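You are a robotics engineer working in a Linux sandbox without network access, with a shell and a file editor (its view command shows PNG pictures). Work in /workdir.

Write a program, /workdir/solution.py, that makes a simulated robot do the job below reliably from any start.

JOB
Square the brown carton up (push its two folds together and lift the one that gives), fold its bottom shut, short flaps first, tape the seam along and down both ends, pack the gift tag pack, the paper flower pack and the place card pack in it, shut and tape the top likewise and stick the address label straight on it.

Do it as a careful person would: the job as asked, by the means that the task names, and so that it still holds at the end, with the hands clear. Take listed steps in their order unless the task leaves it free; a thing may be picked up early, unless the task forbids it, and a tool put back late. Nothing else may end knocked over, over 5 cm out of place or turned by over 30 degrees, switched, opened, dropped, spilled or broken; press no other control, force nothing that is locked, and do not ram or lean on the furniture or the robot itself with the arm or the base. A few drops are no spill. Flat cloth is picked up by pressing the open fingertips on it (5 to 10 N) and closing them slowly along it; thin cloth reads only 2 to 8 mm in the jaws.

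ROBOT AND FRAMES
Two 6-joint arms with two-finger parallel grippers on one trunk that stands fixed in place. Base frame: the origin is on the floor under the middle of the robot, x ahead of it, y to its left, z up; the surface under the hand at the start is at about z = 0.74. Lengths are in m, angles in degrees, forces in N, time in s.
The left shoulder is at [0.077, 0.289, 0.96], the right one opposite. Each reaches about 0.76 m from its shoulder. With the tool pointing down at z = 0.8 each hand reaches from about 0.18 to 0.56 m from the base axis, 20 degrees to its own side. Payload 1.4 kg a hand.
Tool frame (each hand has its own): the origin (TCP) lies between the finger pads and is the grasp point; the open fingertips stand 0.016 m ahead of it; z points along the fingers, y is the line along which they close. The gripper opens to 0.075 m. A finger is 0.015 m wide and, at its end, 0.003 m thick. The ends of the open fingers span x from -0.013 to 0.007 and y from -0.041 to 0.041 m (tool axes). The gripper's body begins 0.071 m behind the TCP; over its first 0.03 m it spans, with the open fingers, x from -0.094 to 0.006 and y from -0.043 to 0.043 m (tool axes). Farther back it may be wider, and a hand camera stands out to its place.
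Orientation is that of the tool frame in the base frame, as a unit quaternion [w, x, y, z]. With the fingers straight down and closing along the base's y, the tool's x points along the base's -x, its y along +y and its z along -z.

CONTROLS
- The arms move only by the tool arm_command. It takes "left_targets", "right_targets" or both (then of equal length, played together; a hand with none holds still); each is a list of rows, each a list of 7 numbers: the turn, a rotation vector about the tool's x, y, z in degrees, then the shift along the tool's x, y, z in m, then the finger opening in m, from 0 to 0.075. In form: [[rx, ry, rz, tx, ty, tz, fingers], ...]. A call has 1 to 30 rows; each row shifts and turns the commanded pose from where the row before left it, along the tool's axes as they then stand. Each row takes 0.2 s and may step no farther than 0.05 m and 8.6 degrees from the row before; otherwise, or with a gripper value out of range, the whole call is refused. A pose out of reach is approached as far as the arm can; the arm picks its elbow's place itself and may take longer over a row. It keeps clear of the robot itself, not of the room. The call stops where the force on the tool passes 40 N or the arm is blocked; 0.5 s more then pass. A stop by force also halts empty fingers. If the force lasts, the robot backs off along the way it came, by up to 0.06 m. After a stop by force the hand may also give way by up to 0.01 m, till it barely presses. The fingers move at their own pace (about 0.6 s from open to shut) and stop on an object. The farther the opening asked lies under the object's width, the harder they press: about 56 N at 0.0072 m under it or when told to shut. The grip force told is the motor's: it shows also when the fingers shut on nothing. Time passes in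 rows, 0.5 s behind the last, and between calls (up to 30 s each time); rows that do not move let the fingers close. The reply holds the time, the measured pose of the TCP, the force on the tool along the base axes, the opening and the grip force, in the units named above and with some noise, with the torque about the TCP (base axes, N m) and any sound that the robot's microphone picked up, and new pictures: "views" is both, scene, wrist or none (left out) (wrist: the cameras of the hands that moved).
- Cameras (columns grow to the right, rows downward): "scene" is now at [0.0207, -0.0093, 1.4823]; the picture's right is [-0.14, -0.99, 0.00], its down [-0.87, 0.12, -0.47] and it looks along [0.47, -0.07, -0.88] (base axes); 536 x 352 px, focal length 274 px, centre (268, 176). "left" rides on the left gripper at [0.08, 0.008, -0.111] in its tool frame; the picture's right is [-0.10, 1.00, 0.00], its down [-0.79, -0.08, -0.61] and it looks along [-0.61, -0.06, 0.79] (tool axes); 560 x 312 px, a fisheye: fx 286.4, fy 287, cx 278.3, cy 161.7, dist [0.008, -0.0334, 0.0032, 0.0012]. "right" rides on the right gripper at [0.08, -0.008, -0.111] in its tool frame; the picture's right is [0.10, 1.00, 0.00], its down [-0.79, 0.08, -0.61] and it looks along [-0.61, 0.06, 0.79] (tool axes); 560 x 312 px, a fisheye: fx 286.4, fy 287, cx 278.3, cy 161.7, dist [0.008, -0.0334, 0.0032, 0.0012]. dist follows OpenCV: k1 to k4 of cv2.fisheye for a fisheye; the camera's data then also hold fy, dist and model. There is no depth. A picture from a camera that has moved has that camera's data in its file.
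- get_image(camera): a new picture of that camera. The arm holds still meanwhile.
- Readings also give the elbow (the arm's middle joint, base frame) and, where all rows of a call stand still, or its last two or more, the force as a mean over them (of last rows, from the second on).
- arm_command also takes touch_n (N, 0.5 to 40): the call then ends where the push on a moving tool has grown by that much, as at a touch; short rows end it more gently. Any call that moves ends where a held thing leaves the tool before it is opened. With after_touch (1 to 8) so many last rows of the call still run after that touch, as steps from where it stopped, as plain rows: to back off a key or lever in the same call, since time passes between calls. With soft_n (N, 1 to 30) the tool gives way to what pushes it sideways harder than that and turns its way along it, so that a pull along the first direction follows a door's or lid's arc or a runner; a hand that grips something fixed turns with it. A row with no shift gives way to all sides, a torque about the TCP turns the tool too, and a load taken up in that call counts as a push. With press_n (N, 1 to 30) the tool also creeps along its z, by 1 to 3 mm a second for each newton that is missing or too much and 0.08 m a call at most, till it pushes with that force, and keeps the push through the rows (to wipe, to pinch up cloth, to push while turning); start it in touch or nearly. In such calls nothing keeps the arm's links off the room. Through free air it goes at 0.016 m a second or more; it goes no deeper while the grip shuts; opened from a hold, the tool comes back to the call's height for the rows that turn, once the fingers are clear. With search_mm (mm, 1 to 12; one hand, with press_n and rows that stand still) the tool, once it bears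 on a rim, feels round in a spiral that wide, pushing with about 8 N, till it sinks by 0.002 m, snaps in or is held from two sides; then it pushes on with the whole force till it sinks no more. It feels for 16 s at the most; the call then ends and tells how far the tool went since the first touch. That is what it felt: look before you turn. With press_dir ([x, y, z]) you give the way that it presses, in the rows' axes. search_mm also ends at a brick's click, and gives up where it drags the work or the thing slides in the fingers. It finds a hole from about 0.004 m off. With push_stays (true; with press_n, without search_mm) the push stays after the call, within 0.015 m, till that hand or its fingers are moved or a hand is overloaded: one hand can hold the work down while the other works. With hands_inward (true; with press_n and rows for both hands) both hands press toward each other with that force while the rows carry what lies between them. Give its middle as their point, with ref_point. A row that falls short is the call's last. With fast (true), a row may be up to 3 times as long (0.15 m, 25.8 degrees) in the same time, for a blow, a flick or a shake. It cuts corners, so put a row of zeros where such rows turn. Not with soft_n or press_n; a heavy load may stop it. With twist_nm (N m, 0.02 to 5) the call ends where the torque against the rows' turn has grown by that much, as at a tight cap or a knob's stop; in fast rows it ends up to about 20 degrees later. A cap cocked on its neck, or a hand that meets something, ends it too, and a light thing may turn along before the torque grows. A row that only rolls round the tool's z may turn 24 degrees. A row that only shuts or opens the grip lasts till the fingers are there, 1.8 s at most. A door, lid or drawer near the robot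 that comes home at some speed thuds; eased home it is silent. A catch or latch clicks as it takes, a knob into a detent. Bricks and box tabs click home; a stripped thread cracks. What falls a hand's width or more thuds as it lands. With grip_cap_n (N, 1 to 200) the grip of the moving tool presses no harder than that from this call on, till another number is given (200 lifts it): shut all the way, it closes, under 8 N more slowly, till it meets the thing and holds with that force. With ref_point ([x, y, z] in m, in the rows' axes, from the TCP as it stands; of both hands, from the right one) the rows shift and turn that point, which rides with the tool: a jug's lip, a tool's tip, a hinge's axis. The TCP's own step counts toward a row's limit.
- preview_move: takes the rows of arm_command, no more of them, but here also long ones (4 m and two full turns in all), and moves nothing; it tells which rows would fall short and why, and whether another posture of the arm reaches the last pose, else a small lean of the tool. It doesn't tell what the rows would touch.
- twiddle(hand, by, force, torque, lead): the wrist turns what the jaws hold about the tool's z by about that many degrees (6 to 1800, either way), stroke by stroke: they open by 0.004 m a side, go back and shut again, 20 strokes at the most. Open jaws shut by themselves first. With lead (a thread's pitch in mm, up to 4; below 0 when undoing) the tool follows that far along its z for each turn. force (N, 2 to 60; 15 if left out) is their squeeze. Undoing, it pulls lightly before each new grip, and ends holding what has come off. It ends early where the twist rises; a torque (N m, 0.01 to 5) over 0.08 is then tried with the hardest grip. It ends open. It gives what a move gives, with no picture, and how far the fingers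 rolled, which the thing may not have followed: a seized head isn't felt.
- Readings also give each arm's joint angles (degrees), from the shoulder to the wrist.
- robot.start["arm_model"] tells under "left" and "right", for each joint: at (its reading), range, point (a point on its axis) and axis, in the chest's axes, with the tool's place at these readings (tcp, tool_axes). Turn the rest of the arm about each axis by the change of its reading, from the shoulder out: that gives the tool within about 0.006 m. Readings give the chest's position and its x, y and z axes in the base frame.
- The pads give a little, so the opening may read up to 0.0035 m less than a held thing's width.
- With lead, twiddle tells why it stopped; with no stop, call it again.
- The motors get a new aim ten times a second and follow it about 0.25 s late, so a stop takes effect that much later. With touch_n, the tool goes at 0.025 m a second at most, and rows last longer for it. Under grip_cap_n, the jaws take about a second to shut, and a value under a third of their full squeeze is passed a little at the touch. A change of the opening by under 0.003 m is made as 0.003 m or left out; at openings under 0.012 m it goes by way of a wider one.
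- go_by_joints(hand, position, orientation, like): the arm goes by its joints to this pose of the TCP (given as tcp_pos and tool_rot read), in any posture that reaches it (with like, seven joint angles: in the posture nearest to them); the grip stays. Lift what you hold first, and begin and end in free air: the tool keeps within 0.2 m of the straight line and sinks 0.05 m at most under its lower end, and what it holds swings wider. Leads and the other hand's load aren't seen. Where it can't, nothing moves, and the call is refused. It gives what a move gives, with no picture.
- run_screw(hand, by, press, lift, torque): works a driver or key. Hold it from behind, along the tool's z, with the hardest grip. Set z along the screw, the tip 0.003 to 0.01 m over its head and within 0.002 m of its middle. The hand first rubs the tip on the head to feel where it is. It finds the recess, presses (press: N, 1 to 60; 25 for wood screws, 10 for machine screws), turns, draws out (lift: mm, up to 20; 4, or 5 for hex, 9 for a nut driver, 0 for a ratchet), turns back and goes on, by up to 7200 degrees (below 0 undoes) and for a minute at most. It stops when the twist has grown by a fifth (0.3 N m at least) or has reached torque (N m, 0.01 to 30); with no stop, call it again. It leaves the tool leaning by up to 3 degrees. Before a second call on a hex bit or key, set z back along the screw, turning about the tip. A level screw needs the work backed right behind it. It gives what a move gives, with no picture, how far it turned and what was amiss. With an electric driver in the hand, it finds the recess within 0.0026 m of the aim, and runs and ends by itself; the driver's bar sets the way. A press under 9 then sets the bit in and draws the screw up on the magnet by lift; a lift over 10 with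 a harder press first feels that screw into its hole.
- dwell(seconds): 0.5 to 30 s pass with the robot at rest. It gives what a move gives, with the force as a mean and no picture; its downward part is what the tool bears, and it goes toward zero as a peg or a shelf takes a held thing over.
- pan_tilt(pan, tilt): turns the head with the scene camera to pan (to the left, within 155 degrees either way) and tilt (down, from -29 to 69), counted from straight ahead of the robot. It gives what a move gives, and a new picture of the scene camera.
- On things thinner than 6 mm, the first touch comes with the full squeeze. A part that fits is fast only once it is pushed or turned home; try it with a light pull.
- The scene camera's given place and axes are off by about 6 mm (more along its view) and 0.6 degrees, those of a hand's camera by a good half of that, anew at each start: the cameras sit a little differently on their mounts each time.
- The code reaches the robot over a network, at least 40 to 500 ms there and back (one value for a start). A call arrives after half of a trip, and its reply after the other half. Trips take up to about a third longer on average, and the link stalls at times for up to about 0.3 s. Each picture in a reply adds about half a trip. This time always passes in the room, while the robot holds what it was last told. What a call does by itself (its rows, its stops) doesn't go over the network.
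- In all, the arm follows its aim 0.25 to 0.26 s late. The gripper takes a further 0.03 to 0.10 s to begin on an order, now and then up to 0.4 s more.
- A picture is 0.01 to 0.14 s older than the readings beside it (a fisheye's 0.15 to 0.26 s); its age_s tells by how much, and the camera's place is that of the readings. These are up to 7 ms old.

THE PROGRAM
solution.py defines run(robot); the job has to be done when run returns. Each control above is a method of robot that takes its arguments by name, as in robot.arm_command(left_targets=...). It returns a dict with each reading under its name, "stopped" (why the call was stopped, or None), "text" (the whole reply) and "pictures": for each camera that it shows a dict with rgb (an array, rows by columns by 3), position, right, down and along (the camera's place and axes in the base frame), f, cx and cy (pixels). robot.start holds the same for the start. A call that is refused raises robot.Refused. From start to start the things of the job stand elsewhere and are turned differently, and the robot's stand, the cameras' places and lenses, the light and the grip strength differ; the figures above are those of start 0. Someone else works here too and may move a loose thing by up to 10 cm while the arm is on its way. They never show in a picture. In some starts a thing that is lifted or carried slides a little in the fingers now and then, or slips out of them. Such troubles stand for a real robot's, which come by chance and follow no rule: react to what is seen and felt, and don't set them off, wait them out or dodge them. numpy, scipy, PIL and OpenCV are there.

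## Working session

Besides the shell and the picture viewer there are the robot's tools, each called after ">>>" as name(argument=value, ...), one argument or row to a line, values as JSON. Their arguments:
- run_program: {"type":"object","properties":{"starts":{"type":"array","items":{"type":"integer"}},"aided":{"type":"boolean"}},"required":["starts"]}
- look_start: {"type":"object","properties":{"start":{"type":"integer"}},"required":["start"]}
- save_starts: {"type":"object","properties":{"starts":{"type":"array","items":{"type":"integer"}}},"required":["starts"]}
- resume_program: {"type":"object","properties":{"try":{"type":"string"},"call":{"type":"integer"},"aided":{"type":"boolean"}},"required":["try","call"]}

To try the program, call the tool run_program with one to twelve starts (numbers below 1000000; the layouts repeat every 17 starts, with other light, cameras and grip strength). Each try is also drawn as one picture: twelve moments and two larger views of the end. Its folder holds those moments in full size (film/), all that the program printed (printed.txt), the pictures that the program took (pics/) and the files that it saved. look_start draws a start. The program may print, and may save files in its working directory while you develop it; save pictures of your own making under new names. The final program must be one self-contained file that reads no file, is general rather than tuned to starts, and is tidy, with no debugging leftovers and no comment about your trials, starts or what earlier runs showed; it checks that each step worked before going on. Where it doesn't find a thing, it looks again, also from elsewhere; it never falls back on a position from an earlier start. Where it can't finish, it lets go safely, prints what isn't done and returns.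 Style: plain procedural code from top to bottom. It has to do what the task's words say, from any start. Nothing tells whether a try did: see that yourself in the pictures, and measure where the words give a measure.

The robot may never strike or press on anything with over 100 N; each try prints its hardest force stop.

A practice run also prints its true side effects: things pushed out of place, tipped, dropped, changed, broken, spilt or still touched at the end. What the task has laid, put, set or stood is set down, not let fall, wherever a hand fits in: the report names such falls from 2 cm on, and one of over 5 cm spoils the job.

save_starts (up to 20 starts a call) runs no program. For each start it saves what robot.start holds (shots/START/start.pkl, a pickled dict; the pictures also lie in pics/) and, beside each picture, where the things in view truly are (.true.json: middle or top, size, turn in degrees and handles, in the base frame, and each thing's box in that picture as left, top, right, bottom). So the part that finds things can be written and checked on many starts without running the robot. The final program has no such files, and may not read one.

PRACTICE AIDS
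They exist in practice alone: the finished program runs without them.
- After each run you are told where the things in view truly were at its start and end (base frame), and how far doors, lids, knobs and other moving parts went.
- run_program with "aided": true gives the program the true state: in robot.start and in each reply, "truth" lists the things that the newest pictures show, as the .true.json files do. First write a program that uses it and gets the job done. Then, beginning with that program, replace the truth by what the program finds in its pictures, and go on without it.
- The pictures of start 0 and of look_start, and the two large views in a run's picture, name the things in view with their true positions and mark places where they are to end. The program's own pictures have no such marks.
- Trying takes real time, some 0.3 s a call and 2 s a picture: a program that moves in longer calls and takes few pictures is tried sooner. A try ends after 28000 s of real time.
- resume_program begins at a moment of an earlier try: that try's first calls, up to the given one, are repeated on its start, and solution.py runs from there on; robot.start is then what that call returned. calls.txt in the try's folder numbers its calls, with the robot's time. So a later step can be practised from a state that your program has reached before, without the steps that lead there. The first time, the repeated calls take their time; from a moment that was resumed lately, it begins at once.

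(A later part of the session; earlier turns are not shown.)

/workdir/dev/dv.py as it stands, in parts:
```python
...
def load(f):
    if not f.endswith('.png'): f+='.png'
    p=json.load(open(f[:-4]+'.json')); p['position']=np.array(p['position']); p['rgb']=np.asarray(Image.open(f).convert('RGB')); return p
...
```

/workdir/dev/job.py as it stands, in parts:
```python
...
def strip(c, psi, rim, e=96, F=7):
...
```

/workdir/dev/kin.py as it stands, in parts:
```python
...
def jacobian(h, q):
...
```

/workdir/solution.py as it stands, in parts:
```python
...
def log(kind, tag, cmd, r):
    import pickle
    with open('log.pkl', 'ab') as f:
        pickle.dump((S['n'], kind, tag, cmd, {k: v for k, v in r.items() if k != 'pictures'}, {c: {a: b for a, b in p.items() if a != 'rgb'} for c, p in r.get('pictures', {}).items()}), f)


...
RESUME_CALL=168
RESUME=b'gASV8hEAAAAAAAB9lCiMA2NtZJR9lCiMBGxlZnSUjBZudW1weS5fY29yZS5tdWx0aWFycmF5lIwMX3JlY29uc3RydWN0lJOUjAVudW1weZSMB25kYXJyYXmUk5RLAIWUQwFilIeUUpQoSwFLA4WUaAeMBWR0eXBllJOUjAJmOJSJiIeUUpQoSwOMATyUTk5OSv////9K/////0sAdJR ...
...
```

```bash
mkdir -p /workdir/src; cd /workdir/src; cat > a_arm.py <<'E'
"""Squares a carton up, tapes its bottom, packs it, tapes its top and labels it."""
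import math

import cv2
import numpy as np
from scipy.optimize import least_squares
from scipy.spatial.transform import Rotation

X, Y, Z = np.eye(3)
NOTHING = np.zeros(3)
HANDS = ('left', 'right')
SIDE = {'left': 1.0, 'right': -1.0}
OTHER = {'left': 'right', 'right': 'left'}
TABLE = 0.74

S = {}      # the robot, its last reply, what it was last told and what is known of its errors
ROOM = {}   # name: the boxes (middle, axes, half sizes) that stand for a thing when moves are planned


class Trouble(Exception):
    """A step did not work."""


# ---------------------------------------------------------------- geometry

def vec(*v):
    return np.array(v, float)


def unit(v):
    return np.asarray(v, float) / np.linalg.norm(v)


def turn(v):
    """The matrix of a rotation vector in degrees."""
    return Rotation.from_rotvec(np.radians(v)).as_matrix()


def rot(axis, deg):
    return turn(np.multiply.outer(deg, axis))


def rotvec(R):
    return np.degrees(Rotation.from_matrix(R).as_rotvec())


def frame(z, x):
    z = unit(z)
    x = unit(x - z * (x @ z))
    return np.column_stack([x, np.cross(z, x), z])


def sin(deg):
    return math.sin(math.radians(deg))


def cos(deg):
    return math.cos(math.radians(deg))


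def wrap(deg, period=360):
    return (deg + period / 2) % period - period / 2


def flat(p, z=0.0):
    return vec(p[0], p[1], z)


DOWN = frame(-Z, -X)


# ---------------------------------------------------------------- the arms

JOINT_LOW = vec(-140, -80, 22, -86, 6, -116)
JOINT_HIGH = vec(165, 110, 172, 85, 174, 116)
JOINT_STIFFNESS = vec(320, 350, 280, 12, 12, 12)
WRIST = vec(0.044, 0, 0.1665)


def links(h, q):
    """Origin and axes of the upper arm, the forearm, the wrist and the tool, for one set of joint angles or many."""
    s, q = SIDE[h], np.asarray(q, float).T
    swing = rot(Z, -s * q[0])
    shoulder = vec(0.06, 0.3 * s, 0.96) + swing @ vec(0.02, 0, 0)
    upper = swing @ rot(Y, q[1])
    elbow = shoulder + upper @ vec(0, 0, 0.264)
    fore = upper @ rot(Y, q[2])
    bent = fore @ rot(Y, q[3])
    wrist = elbow + fore @ vec(-0.06, 0, 0.245) + bent @ vec(0, 0, 0.074)
    R = bent @ rot(X, -s * (q[4] - 90)) @ rot(Z, -s * q[5])
    return (shoulder, upper), (elbow, fore), (wrist, bent), (wrist + R @ WRIST, R)


def fk(h, q):
    return links(h, q)[3]


def ik(h, p, R):
    s = SIDE[h]
    w = p - R @ WRIST - (0.06, 0.3 * s, 0.96)
    swing = math.atan2(w[1], w[0])
    c, n = math.cos(swing), math.sin(swing)
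    x, _, z = R.T @ np.array([[c, -n, 0], [n, c, 0], [0, 0, 1]])
    pitch = (math.atan2(z[0], z[2]) + 1) % (2 * math.pi) - 1
    side = math.asin(max(-1, min(1, -z[1])))
    cp, sp, cs, ss = math.cos(pitch), math.sin(pitch), math.cos(side), math.sin(side)
    roll = math.atan2(x @ (sp * ss, cs, cp * ss), x @ (cp, 0, -sp))
    u, v = math.hypot(w[0], w[1]) - 0.02 - 0.074 * sp, w[2] - 0.074 * cp
    a, b, d = 0.264, math.hypot(0.245, 0.06), math.hypot(u, v)
    bend = math.acos(max(-1, min(1, (d * d - a * a - b * b) / (2 * a * b))))
    q2 = math.atan2(u, v) - math.atan2(b * math.sin(bend), a + b * math.cos(bend))
    q3 = bend + math.atan2(0.06, 0.245) - max(0.0, d - a - b) * 10
    return np.degrees([-s * swing, q2, q3, pitch - q2 - q3, math.pi / 2 - s * side, -s * roll])


def leeway(q):
    """By how many degrees the joints stay inside their ranges."""
    return min((q - JOINT_LOW).min(), (JOINT_HIGH - q).min())


def joint_torques(h, q, loads):
    """What the joints must give for the hand to exert these forces at these points."""
    (shoulder, upper), (elbow, fore), (wrist, bent), (_, R) = links(h, q)
    s, across = SIDE[h], upper[:, 1]
    axes = np.array([-s * Z, across, across, across, -s * bent[:, 0], -s * R[:, 2]])
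    points = np.array([vec(0.06, 0.3 * s, 0), shoulder, elbow, wrist - 0.074 * bent[:, 2], wrist, wrist])
    return sum(((axes * np.cross(at - points, f)).sum(1) for f, at in loads), np.zeros(6))
E
cat > b_plan.py <<'E'


# ---------------------------------------------------------------- keeping clear

ARM_BALLS = (np.array([(0, 0, z, 0.045) for z in np.linspace(0, 0.264, 6)]),
             np.array([(-0.06, 0, z, 0.036) for z in np.linspace(0, 0.245, 7)] + [(-0.02, 0, 0, 0.072), (-0.06, 0, 0.245, 0.048)]),
             np.array([(-0.04, 0, 0, 0.035), (-0.085, 0, 0, 0.035)]))
FINGER_BALLS = np.array([(-0.001, 0.002, 0.01, 0.007), (-0.008, 0.004, -0.005, 0.012), (-0.014, 0.005, -0.025, 0.018),
                         (-0.012, 0.008, -0.05, 0.018), (-0.045, 0.008, -0.045, 0.018), (-0.08, 0.008, -0.06, 0.016)])
HAND_BALLS = np.array([(x, y, -0.081, 0.019) for x in (-0.08, -0.045, -0.01) for y in (-0.028, 0, 0.028)]
                      + [(-0.045, 0, z, 0.03) for z in (-0.115, -0.14, -0.17)]
                      + [(0.03, 0, -0.122, 0.008), (0.055, 0, -0.122, 0.008), (0.088, 0, -0.121, 0.027)])
ROBOT_PLATE = (vec(-0.1, 0, 0.85), np.eye(3), vec(0.25, 0.41, 0.05))
ROBOT_MAST = (vec(-0.05, 0, 1.2), np.eye(3), vec(0.08, 0.08, 0.35))


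def balls(h, q, opening=None):
    """Middles and radii of the balls that stand for an arm and what it holds; the upper arm's come first."""
    finger = FINGER_BALLS + (0, (S['grip'][h] if opening is None else opening) / 2, 0, 0)
    groups = ARM_BALLS + (np.vstack([HAND_BALLS, finger, finger * (1, -1, 1, 1), S['load'][h]]),)
    middles = [o[..., None, :] + g[:, :3] @ np.swapaxes(A, -1, -2) for (o, A), g in zip(links(h, q), groups)]
    return np.concatenate(middles, -2), np.concatenate([g[:, 3] for g in groups])


def outside(points, box):
    middle, axes, half = box
    e = np.abs((points - middle) @ axes) - half
    return np.linalg.norm(np.maximum(e, 0), axis=-1) + np.minimum(e.max(-1), 0)


def room_gap(h, q, opening=None, but=()):
    """How far the arm stays from the table and from all things but those named."""
    middles, radii = balls(h, q, opening)
    middles, radii = middles[..., 3:, :], radii[3:]
    d = middles[..., 2] - TABLE
    for box in [b for name in ROOM if name not in but for b in ROOM[name]] + [ROBOT_PLATE, ROBOT_MAST]:
        d = np.minimum(d, outside(middles, box))
    return (d - radii).min(-1)


def arm_gap(q):
    """How far the two arms stay from each other."""
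    (a, ra), (b, rb) = (balls(h, q[h]) for h in HANDS)
    a, b = a[..., 6:, None, :], b[..., None, 6:, :]
    return (np.linalg.norm(a - b, axis=-1) - ra[6:, None] - rb[6:]).min((-1, -2))


def joint_rows(h, corners):
    """Joint angles along straight stretches, as far apart as one row may go."""
    fine = np.vstack([corners[:1]] + [np.linspace(a, b, 25)[1:] for a, b in zip(corners, corners[1:])])
    p, R = fk(h, fine)
    steps = np.maximum(np.linalg.norm(np.diff(p, axis=0), axis=1) / 0.046,
                       np.linalg.norm(rotvec(np.swapaxes(R[:-1], 1, 2) @ R[1:]), axis=1) / 8.0)
    along = np.concatenate([[0], np.cumsum(steps + 1e-9)])
    at = np.linspace(0, along[-1], math.ceil(along[-1]) + 1)
    return np.column_stack([np.interp(at, along, joint) for joint in fine.T])


def keeps_clear(gaps, wanted):
    """Whether a way has the wanted room, or near its ends no less than there."""
    k = np.arange(len(gaps)) * 0.004
    return (gaps >= np.minimum(wanted, np.minimum(gaps[0] + k, gaps[-1] + k[::-1]) - 0.006)).all()


def free_way(h, q0, q1, other=None, but=()):
    """A short way between two sets of joint angles that keeps clear of the room and of the other arm, or None."""
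    rng = np.random.default_rng(0)
    spread = vec(14, 14, 18, 22, 18, 18)
    ways = [np.array([q0, q1])]
    for scale in np.linspace(0.3, 2.2, 260):
        shares = np.sort(rng.uniform(0, 1, rng.integers(1, 3)))
        bend = (rng.normal(size=6) + 0.4 * rng.normal(size=(len(shares), 6)) + (0, -0.8, 0, 0, 0, 0)) * spread * scale
        ways.append(np.vstack([q0, np.clip(q0 + np.outer(shares, q1 - q0) + bend, JOINT_LOW + 3, JOINT_HIGH - 3), q1]))
    ways.sort(key=lambda w: np.linalg.norm(np.diff(w, axis=0) * (1.5, 1.5, 1.2, 1, 1, 0.8), axis=1).sum())
    for wanted in (0.03, 0.012):
        for way in ways:
            rows = joint_rows(h, way)
            fine = np.insert(rows, range(1, len(rows)), (rows[1:] + rows[:-1]) / 2, axis=0)
            if keeps_clear(room_gap(h, fine, but=but), wanted) and (
                    other is None or keeps_clear(arm_gap({h: fine, OTHER[h]: other}), wanted + 0.015)):
                return rows
    return None
E
cat > c_move.py <<'E'


# ---------------------------------------------------------------- moving

def call(control, **arguments):
    S['reply'] = getattr(S['robot'], control)(**arguments)
    return S['reply']


def read_joints(h, reply=None):
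    reply = reply or S['reply']
    w, x, y, z = reply[h + '_tool_rot']
    return ik(h, vec(*reply[h + '_tcp_pos']), Rotation.from_quat([x, y, z, w]).as_matrix())


def true_joints(h, reply=None):
    return read_joints(h, reply) + S['zero'][h]


def pose(h):
    """Where the tool is."""
    return fk(h, true_joints(h))


def gap(h):
    return S['reply'][h + '_finger_gap']


def heard(reply):
    return [w.strip() for line in reply['text'].split('\n') if line.startswith('heard:') for w in line[6:].split(',')]


def play(ways, grips=None, hold=0, **options):
    """Sends joint angles as rows, the same number for each hand. Returns why the robot stopped early, or None."""
    rows = {}
    for h, way in ways.items():
        S['grip'][h] = (grips or {}).get(h, S['grip'][h])
        p, R = fk(h, np.vstack([S['told'][h], way, *[way[-1:]] * hold]))
        back = np.swapaxes(R[:-1], 1, 2)
        rows[h] = np.column_stack([rotvec(back @ R[1:]), np.einsum('nij,nj->ni', back, np.diff(p, axis=0)),
                                   np.full(len(back), S['grip'][h])])
    count = len(rows[h])
    for first in range(0, count, 30):
        reply = call('arm_command', **{h + '_targets': rows[h][first:first + 30].tolist() for h in ways}, **options)
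        S['sounds'] += heard(reply)
        if reply['stopped'] or 'out of reach' in reply['text']:
            for h in ways:
                S['told'][h] = read_joints(h)
                S['aim'][h] = (*pose(h), [])
            return reply['stopped'] or 'out of reach'
    for h, way in ways.items():
        S['told'][h] = way[-1]
    return None


def order_for(h, p, R, loads):
    """The joint angles to ask for, so that the tool stands at p and R and exerts the loads (force, point in its own axes)."""
    q = ik(h, p, R)
    bend = joint_torques(h, q, [(f, p + R @ at) for f, at in loads]) / JOINT_STIFFNESS
    return np.clip(q + np.degrees(bend) - S['zero'][h], JOINT_LOW - 1, JOINT_HIGH + 1)


def go(step=0.03, grip=None, hold=0, **ways):
    """Moves the hands in straight lines through their lists of (p, R, loads)."""
    orders = {h: [] for h in ways}
    for k in range(max(len(way) for way in ways.values())):
        ends = {h: (S['aim'][h], way[min(k, len(way) - 1)]) for h, way in ways.items()}
        count = max(1, math.ceil(max(np.linalg.norm(b[0] - a[0]) for a, b in ends.values()) / step - 1e-6))
        while True:
            part = {}
            for h, (a, b) in ends.items():
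                v = rotvec(a[1].T @ b[1])
                part[h] = [order_for(h, a[0] + (b[0] - a[0]) * t, a[1] @ turn(v * t),
                                     [(f * (1 - t), at) for f, at in a[2]] + [(f * t, at) for f, at in b[2]])
                           for t in np.arange(1, count + 1) / count]
            poses = [fk(h, [(orders[h] or [S['told'][h]])[-1]] + part[h]) for h in ways]
            worst = max(max(np.linalg.norm(np.diff(p, axis=0), axis=1).max() / 0.048,
                            np.linalg.norm(rotvec(np.swapaxes(R[:-1], 1, 2) @ R[1:]), axis=1).max() / 8.3) for p, R in poses)
            if worst <= 1:
                break
            if count > 80:
                raise Trouble('a move is out of reach')
            count = max(count + 1, math.ceil(count * worst))
        for h in ways:
            orders[h] += part[h]
            S['aim'][h] = ends[h][1]
    return play({h: np.array(orders[h]) for h in ways}, None if grip is None else dict.fromkeys(ways, grip), hold)


def fingers(h, opening, hold=2):
    return play({h: S['told'][h][None]}, {h: opening}, hold)


def travel(grip=None, but=(), **goals):
    """Takes the hands through free air to their (p, R, loads), together where they can."""
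    for _ in range(3):
        now = {h: S['told'][h] + S['zero'][h] for h in HANDS}
        end = {h: order_for(h, *goal) + S['zero'][h] for h, goal in goals.items()}
        plans = []
        if len(goals) == 2:
            ways = {h: free_way(h, now[h], end[h], but=but) for h in HANDS}
            if all(way is not None for way in ways.values()):
                count = max(len(way) for way in ways.values())
                ways = {h: way[np.minimum(np.arange(count), len(way) - 1)] for h, way in ways.items()}
                if keeps_clear(arm_gap(ways), 0.045):
                    plans = [ways]
        for order in (list(goals), list(goals)[::-1]):
            if not plans:
                stands = dict(now)
                for h in order:
                    plans.append({h: free_way(h, now[h], end[h], stands[OTHER[h]], but)})
                    stands[h] = end[h]
                if any(way is None for ways in plans for way in ways.values()):
                    plans = []
        if not plans:
            raise Trouble('no free way for the hand')
        for ways in plans:
            stopped = play({h: way[1:] - S['zero'][h] for h, way in ways.items()}, None if grip is None else dict.fromkeys(ways, grip))
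            if stopped:
                break
            S['aim'].update({h: goals[h] for h in ways})
        if not stopped or 'left the tool' in stopped:
            return stopped
    raise Trouble('the hand is blocked on its way: ' + stopped)


def begin(robot):
    S.update(robot=robot, reply=robot.start, sounds=[], zero={h: np.zeros(6) for h in HANDS}, load={h: np.zeros((0, 4)) for h in HANDS})
    S['told'] = {h: read_joints(h) for h in HANDS}
    S['aim'] = {h: (*pose(h), []) for h in HANDS}
    S['grip'] = {h: min(gap(h), 0.075) for h in HANDS}
E
cat > /tmp/t.py <<'E'
for f in ('a_arm','b_plan','c_move'): exec(open('/workdir/src/%s.py'%f).read())
import sys; sys.path.insert(0,'/workdir/dev'); import kin, time
S.update(grip={'left':0,'right':0},load={h:np.zeros((0,4)) for h in HANDS})
rng=np.random.default_rng(1)
for h in HANDS:
    q=vec(20,30,80,30,70,40); p,R=fk(h,q); p2,R2=kin.fk(h,q); print(abs(p-p2).max(),abs(R-R2).max(),ik(h,p,R))
    f=vec(1,2,3); print(joint_torques(h,q,[(f,p)]), kin.jacobian(h,q)[:3].T@f)
ROOM['box']=[(vec(0.43,-0.17,0.85),np.eye(3),vec(0.08,0.115,0.12))]
t=time.time(); w=free_way('right',ik('right',vec(0.4,-0.42,0.8),DOWN),ik('right',vec(0.36,0.03,0.8),DOWN),vec(-40,0,90,80,90,0)); print(time.time()-t,len(w)); print(fk('right',w)[0].round(2))
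E
python3 /tmp/t.py
```

```text
0.0 0.0 [20. 30. 80. 30. 70. 40.]
[-1.17391553 -1.49386774 -1.15631771 -0.39707172  0.14784788  0.01431775] [-1.1739109  -1.49388159 -1.15626877 -0.39702436  0.14789141  0.01432735]
0.0 0.0 [20. 30. 80. 30. 70. 40.]
[ 0.66203285 -1.47961236 -1.45484756 -0.65809785 -0.33043623  0.15287305] [ 0.66194812 -1.47968576 -1.4548424  -0.65806435 -0.33043136  0.15287776]
0.10987377166748047 39
[[ 0.4  -0.42  0.8 ]
 [ 0.44 -0.42  0.82]
 [ 0.48 -0.41  0.84]
 [ 0.51 -0.4   0.87]
 [ 0.55 -0.39  0.9 ]
 [ 0.58 -0.37  0.93]
 [ 0.6  -0.36  0.96]
 [ 0.62 -0.34  1.  ]
 [ 0.64 -0.32  1.03]
 [ 0.65 -0.3   1.07]
 [ 0.66 -0.28  1.11]
 [ 0.66 -0.26  1.15]
 [ 0.66 -0.24  1.19]
 [ 0.66 -0.22  1.23]
 [ 0.65 -0.21  1.28]
 [ 0.64 -0.19  1.32]
 [ 0.62 -0.17  1.36]
 [ 0.61 -0.16  1.39]
 [ 0.58 -0.15  1.43]
 [ 0.56 -0.14  1.47]
 [ 0.55 -0.13  1.48]
 [ 0.57 -0.11  1.44]
 [ 0.58 -0.09  1.4 ]
 [ 0.59 -0.07  1.36]
 [ 0.6  -0.05  1.32]
 [ 0.61 -0.03  1.28]
 [ 0.61 -0.01  1.24]
 [ 0.6   0.    1.2 ]
 [ 0.6   0.02  1.16]
 [ 0.59  0.03  1.11]
 [ 0.57  0.04  1.07]
 [ 0.56  0.05  1.03]
 [ 0.54  0.05  0.99]
 [ 0.51  0.06  0.95]
 [ 0.49  0.06  0.92]
 [ 0.46  0.06  0.88]
 [ 0.43  0.05  0.85]
 [ 0.39  0.04  0.82]
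 [ 0.36  0.03  0.8 ]]
```

```bash
cd /workdir/src; python3 - <<'E'
s=open('b_plan.py').read()
i=s.index('def joint_rows')
s=s[:i]+'''def joint_rows(h, way):
    """Joint angles along a way, as far apart as one row may go."""
    p, R = fk(h, way)
    steps = np.maximum(np.linalg.norm(np.diff(p, axis=0), axis=1) / 0.046,
                       np.linalg.norm(rotvec(np.swapaxes(R[:-1], 1, 2) @ R[1:]), axis=1) / 7.9)
    along = np.concatenate([[0], np.cumsum(steps + 1e-9)])
    at = np.linspace(0, along[-1], math.ceil(along[-1]) + 1)
    return np.column_stack([np.interp(at, along, joint) for joint in way.T])


def lack(gaps, wanted):
    """By how much each point of a way lacks the wanted room; near its ends it needs no more than there."""
    grown = np.linspace(0, 0.2, gaps.shape[-1])
    return np.maximum(0, np.minimum(wanted, np.minimum(gaps[..., :1] + grown, gaps[..., -1:] + grown[::-1])) - gaps)


def free_way(h, q0, q1, other=None, but=()):
    """A short way between two sets of joint angles that keeps clear of the room and of the other arm, or None."""
    t = np.linspace(0, 1, 28)
    waves = np.sin(np.outer(t, (1, 2, 3)) * math.pi)

    def judge(bends):
        ways = q0 + np.outer(t, q1 - q0) + waves @ bends
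        ways = np.clip(ways, np.minimum(JOINT_LOW, np.minimum(q0, q1)), np.maximum(JOINT_HIGH, np.maximum(q0, q1)))
        every = ways.reshape(-1, 6)
        short = lack(room_gap(h, every, but=but).reshape(len(ways), -1), 0.035)
        if other is not None:
            short = np.maximum(short, lack(arm_gap({h: every, OTHER[h]: other}).reshape(len(ways), -1), 0.05))
        length = np.linalg.norm(np.diff(ways, axis=1) * (1.5, 1.5, 1.2, 1, 1, 0.8), axis=2).sum(1)
        cost = length + 1500 * short.sum(1) + 6000 * short.max(1)
        rank = np.argsort(cost)
        return cost[rank[0]], short[rank[0]].max(), ways[rank[0]], bends[rank[:8]]
    best = judge(np.zeros((1, 3, 6)))
    rng = np.random.default_rng(0)
    for width in (1.0, 1.5, 2.2):
        if best[1] > 0.012:
            middle, spread = np.zeros((3, 6)), np.outer((1, 0.5, 0.3), (12, 14, 18, 18, 14, 14)) * width
            for _ in range(9):
                found = judge(middle + spread * rng.normal(size=(50, 3, 6)))
                middle, spread = found[3].mean(0), 0.45 * spread + 0.55 * found[3].std(0)
                best = min(best, found, key=lambda f: f[0])
    return joint_rows(h, best[2]) if best[1] <= 0.024 else None
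'''
open('b_plan.py','w').write(s)
s=open('c_move.py').read()
s=s.replace("if keeps_clear(arm_gap(ways), 0.045):","if lack(arm_gap(ways), 0.05).max() < 0.012:")
open('c_move.py','w').write(s)
E
sed -i "s/print(fk('right',w)\[0\].round(2))/print(fk('right',w)[0].round(2)[::2].T, room_gap('right',w).round(3))/" /tmp/t.py; python3 /tmp/t.py | tail -7
```

```text
   0.36]
 [-0.42 -0.43 -0.42 -0.39 -0.33 -0.26 -0.17 -0.08  0.    0.05  0.07  0.06
   0.03]
 [ 0.8   0.83  0.89  0.96  1.02  1.07  1.09  1.09  1.06  1.    0.92  0.85
   0.8 ]] [0.043 0.057 0.074 0.082 0.07  0.057 0.048 0.048 0.056 0.07  0.083 0.092
 0.097 0.098 0.095 0.086 0.073 0.063 0.057 0.055 0.051 0.052 0.05  0.045
 0.038]
```

```bash
cd /workdir/src; cat > d_see.py <<'E'


# ---------------------------------------------------------------- seeing

def project(pic, points):
    """The pixels of points of the base frame."""
    c = (points - pic['at']) @ pic['axes']
    if pic.get('model') != 'fisheye':
        return (pic['cx'], pic['cy']) + pic['f'] * c[..., :2] / np.maximum(c[..., 2:], 1e-3)
    r = np.linalg.norm(c[..., :2], axis=-1, keepdims=True) + 1e-12
    angle = np.minimum(np.arctan2(r, c[..., 2:]), 1.45)
    bent = angle * np.polyval([*pic['dist'][::-1], 1], angle ** 2)
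    return (pic['cx'], pic['cy']) + (pic['f'], pic['fy']) * c[..., :2] * bent / r


def rays(pic, pixels):
    """The directions in the base frame that these pixels look in."""
    c = (np.asarray(pixels, float) - (pic['cx'], pic['cy'])) / (pic['f'], pic.get('fy', pic['f']))
    if pic.get('model') == 'fisheye':
        angle = r = np.linalg.norm(c, axis=-1, keepdims=True) + 1e-12
        for _ in range(8):
            angle = r / np.polyval([*pic['dist'][::-1], 1], np.minimum(angle, 1.45) ** 2)
        c = c / r * np.tan(np.minimum(angle, 1.45))
    return np.concatenate([c, np.ones_like(c[..., :1])], -1) @ pic['axes'].T


def on_plane(pic, pixels, z):
    d = rays(pic, pixels)
    return pic['at'] + d * (z - pic['at'][2]) / np.minimum(d[..., 2:], -1e-3)


def sample(image, pixels):
    """The image at these pixels; 0 outside it."""
    pixels = np.asarray(pixels, np.float32)
    grid = pixels.reshape(-1, pixels.shape[-2], 2)
    return cv2.remap(image, grid, None, cv2.INTER_LINEAR, borderMode=cv2.BORDER_CONSTANT).reshape(pixels.shape[:-1] + image.shape[2:])


def camera_pose(pic, zero, mount):
    """Where a camera truly is, given the errors of its arm's joints and of its mount (degrees, mm)."""
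    at, axes = vec(*pic['position']), frame(pic['along'], vec(*pic['right']))
    at, axes = at + axes @ mount[3:] / 1000, axes @ turn(mount[:3])
    if pic['camera'] in HANDS:
        h = pic['camera']
        (p0, R0), (p1, R1) = fk(h, pic['joints'][h]), fk(h, pic['joints'][h] + zero[h])
        at, axes = p1 + R1 @ R0.T @ (at - p0), R1 @ R0.T @ axes
    return {'at': at, 'axes': axes}


def develop(camera, reply):
    """A reply's picture with its camera's true pose, its colours as against the table's, and where the robot hides the room."""
    pic = dict(reply['pictures'][camera], camera=camera, joints={h: read_joints(h, reply) for h in HANDS}, maps={})
    pic.update(camera_pose(pic, S['zero'], S['mount'][camera]))
    r, g, b = np.moveaxis(np.log(pic['rgb'].astype(np.float32) + 8), -1, 0)
    colours = np.dstack([r - b, g - (r + b) / 2, (r + g + b) / 3])
    free = np.ones(r.shape, np.uint8)
    for h in set(HANDS) - {camera}:
        middles, radii = balls(h, pic['joints'][h] + S['zero'][h], load=False)
        depths = (middles - pic['at']) @ pic['axes'][:, 2]
        for pixel, radius, depth in zip(project(pic, middles), radii, depths):
            if depth > 0.06:
                cv2.circle(free, np.clip(pixel, -2000, 2000).astype(int).tolist(), int(pic['f'] * radius / depth), 0, -1)
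    if camera not in S['table']:
        spots = np.stack(np.meshgrid(np.arange(0.36, 0.6, 0.008), np.arange(-0.62, 0.36, 0.008), [TABLE]), -1).reshape(-1, 3)
        pixels = project(pic, spots)
        seen = sample(colours, pixels)[sample(free.astype(np.float32), pixels) > 0.99]
        S['table'][camera] = np.median(seen[seen[:, 2] >= np.percentile(seen[:, 2], 55)], 0)
    pic['warm'], pic['green'], pic['light'] = np.moveaxis(colours - S['table'][camera], -1, 0)
    pic['free'] = free
    return pic


def look(camera):
    return develop(camera, call('get_image', camera=camera))


def colour_map(pic, colour):
    """Per pixel: 1 where it has that colour, -1 where it has not, 0 where that cannot be told."""
    if colour not in pic['maps']:
        warm, green, light = pic['warm'], pic['green'], pic['light']
        score = {'brown': lambda: np.minimum((warm - 0.15) / 0.12, (green + 0.09) / 0.04),
                 }[colour]()
        known = np.clip((light + 2.0) / 0.4, 0, 1) * pic['free']
        pic['maps'][colour] = (np.clip(score, -1, 1) * known).astype(np.float32)
    return pic['maps'][colour]


def block(middle, axes, size):
    """The corners of a box as a prism: those of its base, then those of its top."""
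    return middle + (np.array([(x, y, z) for z in (-1, 1) for x, y in ((-1, -1), (1, -1), (1, 1), (-1, 1))]) * size / 2) @ axes.T


def rim_edges(pic, corners):
    """Those edges of a prism that form its outline in a picture, as pairs of corner numbers."""
    n = len(corners) // 2
    i, j = np.arange(n), (np.arange(n) + 1) % n
    a, b, c = np.array([np.r_[i, 0, n], np.r_[j, 1, n + 1], np.r_[i + n, 2, n + 2]])
    normals = np.cross(corners[b] - corners[a], corners[c] - corners[a])
    faces = ((pic['at'] - corners[a]) * normals).sum(1) * ((corners[a] - corners.mean(0)) * normals).sum(1) > 0
    edges = np.column_stack([np.r_[i, i + n, j], np.r_[j, j + n, j + n]])
    return edges[np.r_[faces[:n] != faces[n], faces[:n] != faces[n + 1], faces[:n] != faces[j]]]


def paint(pic, parts):
    """An image that holds, for each pixel, the number of the last of the parts (colour, corners) to cover it, from 1 on."""
    image = np.zeros(pic['free'].shape, np.uint8)
    t = np.linspace(0, 1, 5)[:, None, None]
    for number, (_, corners) in enumerate(parts, 1):
        ends = corners[rim_edges(pic, corners)]
        pixels = np.clip(project(pic, ends[:, 0] * t + ends[:, 1] * (1 - t)).reshape(-1, 2), -2000, 2000)
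        if len(pixels):
            cv2.fillConvexPoly(image, cv2.convexHull(np.round(pixels * 8).astype(np.int32)), number, shift=3)
    return image


def outline(pic, parts, reach):
    """Points on the parts' outlines (as weights of their corners), the outward normals, and where the picture has the edge."""
    image = paint(pic, parts).astype(np.float32)
    corners = np.vstack([c for _, c in parts])
    kinds = np.array([None] + [colour for colour, _ in parts])
    offsets = np.arange(-reach - 3, reach + 4)
    found, first, count = [], 0, 0
    for colour, own in parts:
        for a, b in rim_edges(pic, own) + first if colour else ():
            n = min(40, int(np.linalg.norm(np.diff(project(pic, corners[[a, b]]), axis=0)) / 4))
            if n == 0:
                continue
            weights = np.zeros((n, len(corners)))
            weights[:, b] = (np.arange(n) + 0.5) / n
            weights[:, a] = 1 - weights[:, b]
            points = weights @ corners
            pixels = project(pic, points)
            along = project(pic, points + 0.01 * (corners[b] - corners[a])) - pixels
            normals = along[:, ::-1] * (1, -1) / (np.linalg.norm(along, axis=1, keepdims=True) + 1e-9)
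            normals *= np.sign(((pixels - project(pic, points + 0.01 * (own.mean(0) - points))) * normals).sum(1))[:, None]
            inner, outer = (kinds[np.round(sample(image, np.round(pixels + k * normals))).astype(int)] for k in (-1.0, 2.5))
            profile = sample(colour_map(pic, colour), pixels[:, None] + offsets[:, None] * normals[:, None])
            shown = (inner == colour) & (outer != colour) & (np.abs(profile[:, [reach, reach + 6]]).min(1) > 0.05)
            sums = np.cumsum(profile, 1)
            steps = (2 * sums[:, 3:-3] - sums[:, :-6] - sums[:, 6:]) / 3
            best = np.argmax(steps - 0.5 * (offsets[3:-3] / reach) ** 2, 1)
            rows = np.arange(n)
            window = profile[rows[:, None], best[:, None] + np.arange(1, 7)]
            high, low = window[:, :2].max(1), window[:, 4:].min(1)
            shift = offsets[best] + 0.5 + np.clip((window - low[:, None]) / np.maximum(high - low, 0.5)[:, None], 0, 1).sum(1)
            good = (inner == colour) & (outer != colour) & (steps[rows, best] > 1.1)
            count += (shown | good).sum()
            found.append((weights[good], normals[good], (pixels + shift[:, None] * normals)[good]))
        first += len(own)
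    return [np.vstack(f) for f in zip(*found or [(np.zeros((0, len(corners))), np.zeros((0, 2)), np.zeros((0, 2)))])] + [count]


def misses(pic, parts, edges):
    weights, normals, pixels = edges[:3]
    return ((project(pic, weights @ np.vstack([c for _, c in parts])) - pixels) * normals).sum(1)


def fit(pics, model, guess, spread, reaches=(12, 8, 5, 3, 3)):
    """Lays a model's outline on the pictures. Returns its numbers, the share of the outline that fits, and their uncertainty."""
    guess, spread = np.asarray(guess, float), np.asarray(spread, float)
    x = guess.copy()
    for reach in reaches:
        edges = [outline(pic, model(x), reach) for pic in pics]

        def residuals(numbers):
            parts = model(numbers)
            return np.concatenate([misses(pic, parts, e) for pic, e in zip(pics, edges)])
        r = residuals(x)
        J = np.column_stack([residuals(x + d) - r for d in np.diag(spread) * 0.01]) * 100
        step = np.zeros(len(x))
        for _ in range(6):
            w = 0.25 / (1 + ((r + J @ step) / (reach / 4)) ** 2) ** 2 / (reach / 3) ** 2
            H = J.T @ (J * w[:, None]) + np.eye(len(x))
            step = -np.linalg.solve(H, J.T @ (w * r) + (x - guess) / spread)
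        x = x + step * spread
    share = (np.abs(r + J @ step) < 1.2).sum() / max(20, sum(e[3] for e in edges))
    return x, share, np.sqrt(np.diag(np.linalg.inv(H))) * spread
E
python3 - <<'E'
s=open('b_plan.py').read()
s=s.replace("def balls(h, q, opening=None):","def balls(h, q, opening=None, load=True):").replace("S['load'][h]]),)","S['load'][h][:None if load else 0]]),)")
open('b_plan.py','w').write(s)
s=open('c_move.py').read()
s=s.replace("    S['told'] = {h: read_joints(h) for h in HANDS}\n","    S.update(table={}, mount={camera: np.zeros(6) for camera in ('scene',) + HANDS})\n    S['told'] = {h: read_joints(h) for h in HANDS}\n")
open('c_move.py','w').write(s)
E
cat > /workdir/dev/z_dev.py <<'E'


import pickle as _pk, base64 as _b64
np.set_printoptions(precision=4, suppress=True, linewidth=200)
TRUTH = {}


class Proxy:
    """Dev only: counts and logs calls, keeps the program's state before each of them."""

    def __init__(self, robot):
        self.r = robot
        self.start = robot.start
        self.n = RESUME_CALL
        TRUTH.update({t['name']: t for t in robot.start.get('truth', [])})

    def keep(self):
        st = {k: v for k, v in S.items() if k not in ('robot', 'reply')}
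        with open('state.pkl', 'ab') as f:
            _pk.dump((self.n, st, ROOM, TRUTH), f)

    def __getattr__(self, name):
        f = getattr(self.r, name)
        if name == 'Refused':
            return f

        def call(**kw):
            self.keep()
            r = f(**kw)
            self.n += 1
            TRUTH.update({t['name']: t for t in r.get('truth', [])})
            import sys
            fr = sys._getframe(1); tags = []
            while fr:
                tags.append('%s:%d' % (fr.f_code.co_name, fr.f_lineno)); fr = fr.f_back
            with open('log.pkl', 'ab') as g:
                _pk.dump(dict(n=self.n, name=name, kw=kw, tags=tags, aim=dict(S.get('aim', {})), zero=dict(S.get('zero', {})), reply={k: v for k, v in r.items() if k != 'pictures'},
                              pics={c: {a: b for a, b in p.items() if a != 'rgb'} for c, p in r.get('pictures', {}).items()}), g)
            odd = [l for l in r['text'].split('\n') if not l.startswith(('t:', 'left_', 'right_', 'chest', 'head', 'left joints', 'right joints', 'pictures', 'stops so far', 'heard'))]
            if odd and name == 'arm_command':
                print('  #%d' % self.n, [t for t in tags[:6] if t.split(':')[0] not in ('call', 'play', 'go', 'travel')][:2], ' | '.join(odd)[:150])
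            return r
        return call


_begin, _run = begin, run


def begin(robot):
    _begin(robot)
    if RESUME:
        st, room, tr = _pk.loads(_b64.b64decode(RESUME))
        S.update(st); ROOM.update(room); TRUTH.update({**tr, **TRUTH})


def run(robot):
    p = Proxy(robot)
    try:
        _run(p)
    finally:
        p.keep()
E
cat > /workdir/dev/mk.sh <<'E'
#!/bin/bash
# mk.sh [X.py] [RUNDIR CALL]: dev build; mk.sh final: clean build
cd /workdir
if [ "$1" = final ]; then cat src/?_*.py > solution.py; python3 -m py_compile solution.py && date; exit; fi
cat src/?_*.py dev/y_dev.py > solution.py; [ -n "$1" ] && [ "$1" != - ] && cat dev/$1 >> solution.py
python3 - "$2" "$3" >> solution.py <<'PY'
import sys,glob,pickle,base64
if sys.argv[1]:
    call=int(sys.argv[2])
    f=open(glob.glob('/workdir/runs/%s*'%sys.argv[1])[0]+'/state.pkl','rb'); st=None
    while True:
        try: n,*s=pickle.load(f)
        except EOFError: break
        if n==call: st=s
    assert st is not None
    print('\nRESUME_CALL=%d\nRESUME=%r'%(call,base64.b64encode(pickle.dumps(st))))
else: print('\nRESUME_CALL=0\nRESUME=None')
PY
cat dev/z_dev.py >> solution.py; python3 -m py_compile solution.py && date
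E
chmod +x /workdir/dev/mk.sh; echo > /workdir/dev/y_dev.py
cat > /workdir/dev/c1.py <<'E'


def run(robot):
    begin(robot)
    AWAY = {h: (vec(0.15, SIDE[h] * 0.56, 1.0), rot(Z, SIDE[h] * 70) @ DOWN, []) for h in HANDS}
    ROOM['all'] = [(vec(0.45, 0, 0.74), np.eye(3), vec(0.3, 0.7, 0.08))]
    ROOM['wall'] = [(vec(0.45, -0.9, 1), np.eye(3), vec(1, 0.15, 1))]
    travel(**AWAY)
    call('pan_tilt', pan=-15, tilt=60)
    t = TRUTH['brown carton']
    W = rot(Z, t['yaw'])
    c = vec(*t['centre']) + W @ X * 0.075
    ROOM['leaflet'] = [(vec(c[0] + 0.35, -0.15, 0.85), np.eye(3), vec(0.14, 0.3, 0.16))]
    rim = np.array([c + W @ vec(0.185 * a, 0.1225 * b, 0) for k in np.linspace(-1, 1, 6) for a, b in ((k, 1), (k, -1), (1, k), (-1, k))])
    rng = np.random.default_rng(0)
    for h in ('right', 'left'):
        pic = dict(robot.start['pictures'][h], camera=h, joints={h: read_joints(h, robot.start)})
        p0, R0 = fk(h, pic['joints'][h])
        at, axes = R0.T @ (vec(*pic['position']) - p0), R0.T @ frame(pic['along'], vec(*pic['right']))
        Q = rng.uniform((-40, -30, 30, -80, 25, -110), (75, 70, 150, 80, 155, 110), (60000, 6))
        P, R = fk(h, Q)
        loc = np.einsum('nkj,nji->nki', rim[None] - (P + R @ at)[:, None], R @ axes)
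        px = project(dict(pic, at=NOTHING, axes=np.eye(3)), loc)
        ok = (px[..., 0] > 15) & (px[..., 0] < 545) & (px[..., 1] > 5) & (px[..., 1] < 190)
        cam = P + R @ at
        keep = (ok.mean(1) > 0.8) & (np.linalg.norm(cam - c, axis=1) < 0.46) & (cam[:, 2] > 0.94)
        Q = Q[keep]
        Q = Q[(room_gap(h, Q) > 0.04) & (arm_gap({h: Q, OTHER[h]: true_joints(OTHER[h])}) > 0.08)]
        chosen = [Q[0]]
        while len(chosen) < 11:
            chosen.append(Q[np.argmax(np.linalg.norm((Q[:, None] - np.array(chosen)) * (1.5, 1.5, 1, 1, 1, 0.6), axis=2).min(1))])
        order, q = [], true_joints(h)
        while chosen:
            q = chosen.pop(int(np.argmin([np.linalg.norm(q - a) for a in chosen])))
            order.append(q)
        print(h, len(Q))
        for k, q in enumerate(order):
            travel(**{h: (*fk(h, q), [])})
            fingers(h, 0.075, 0)
            call('get_image', camera=h)
            if k == 5:
                for sg in (1, -1):
                    play({h: joint_rows(h, np.linspace(q, q + sg * vec(2, -2, 2, 4, 4, 4), 5))[1:]})
                    play({h: joint_rows(h, np.linspace(q + sg * vec(2, -2, 2, 4, 4, 4), q, 5))[1:]}, hold=1)
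                    call('get_image', camera=h)
        call('get_image', camera='scene')
        travel(**{h: AWAY[h]})
E
cd /workdir; dev/mk.sh c1.py
```

```text
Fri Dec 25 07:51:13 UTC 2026
```

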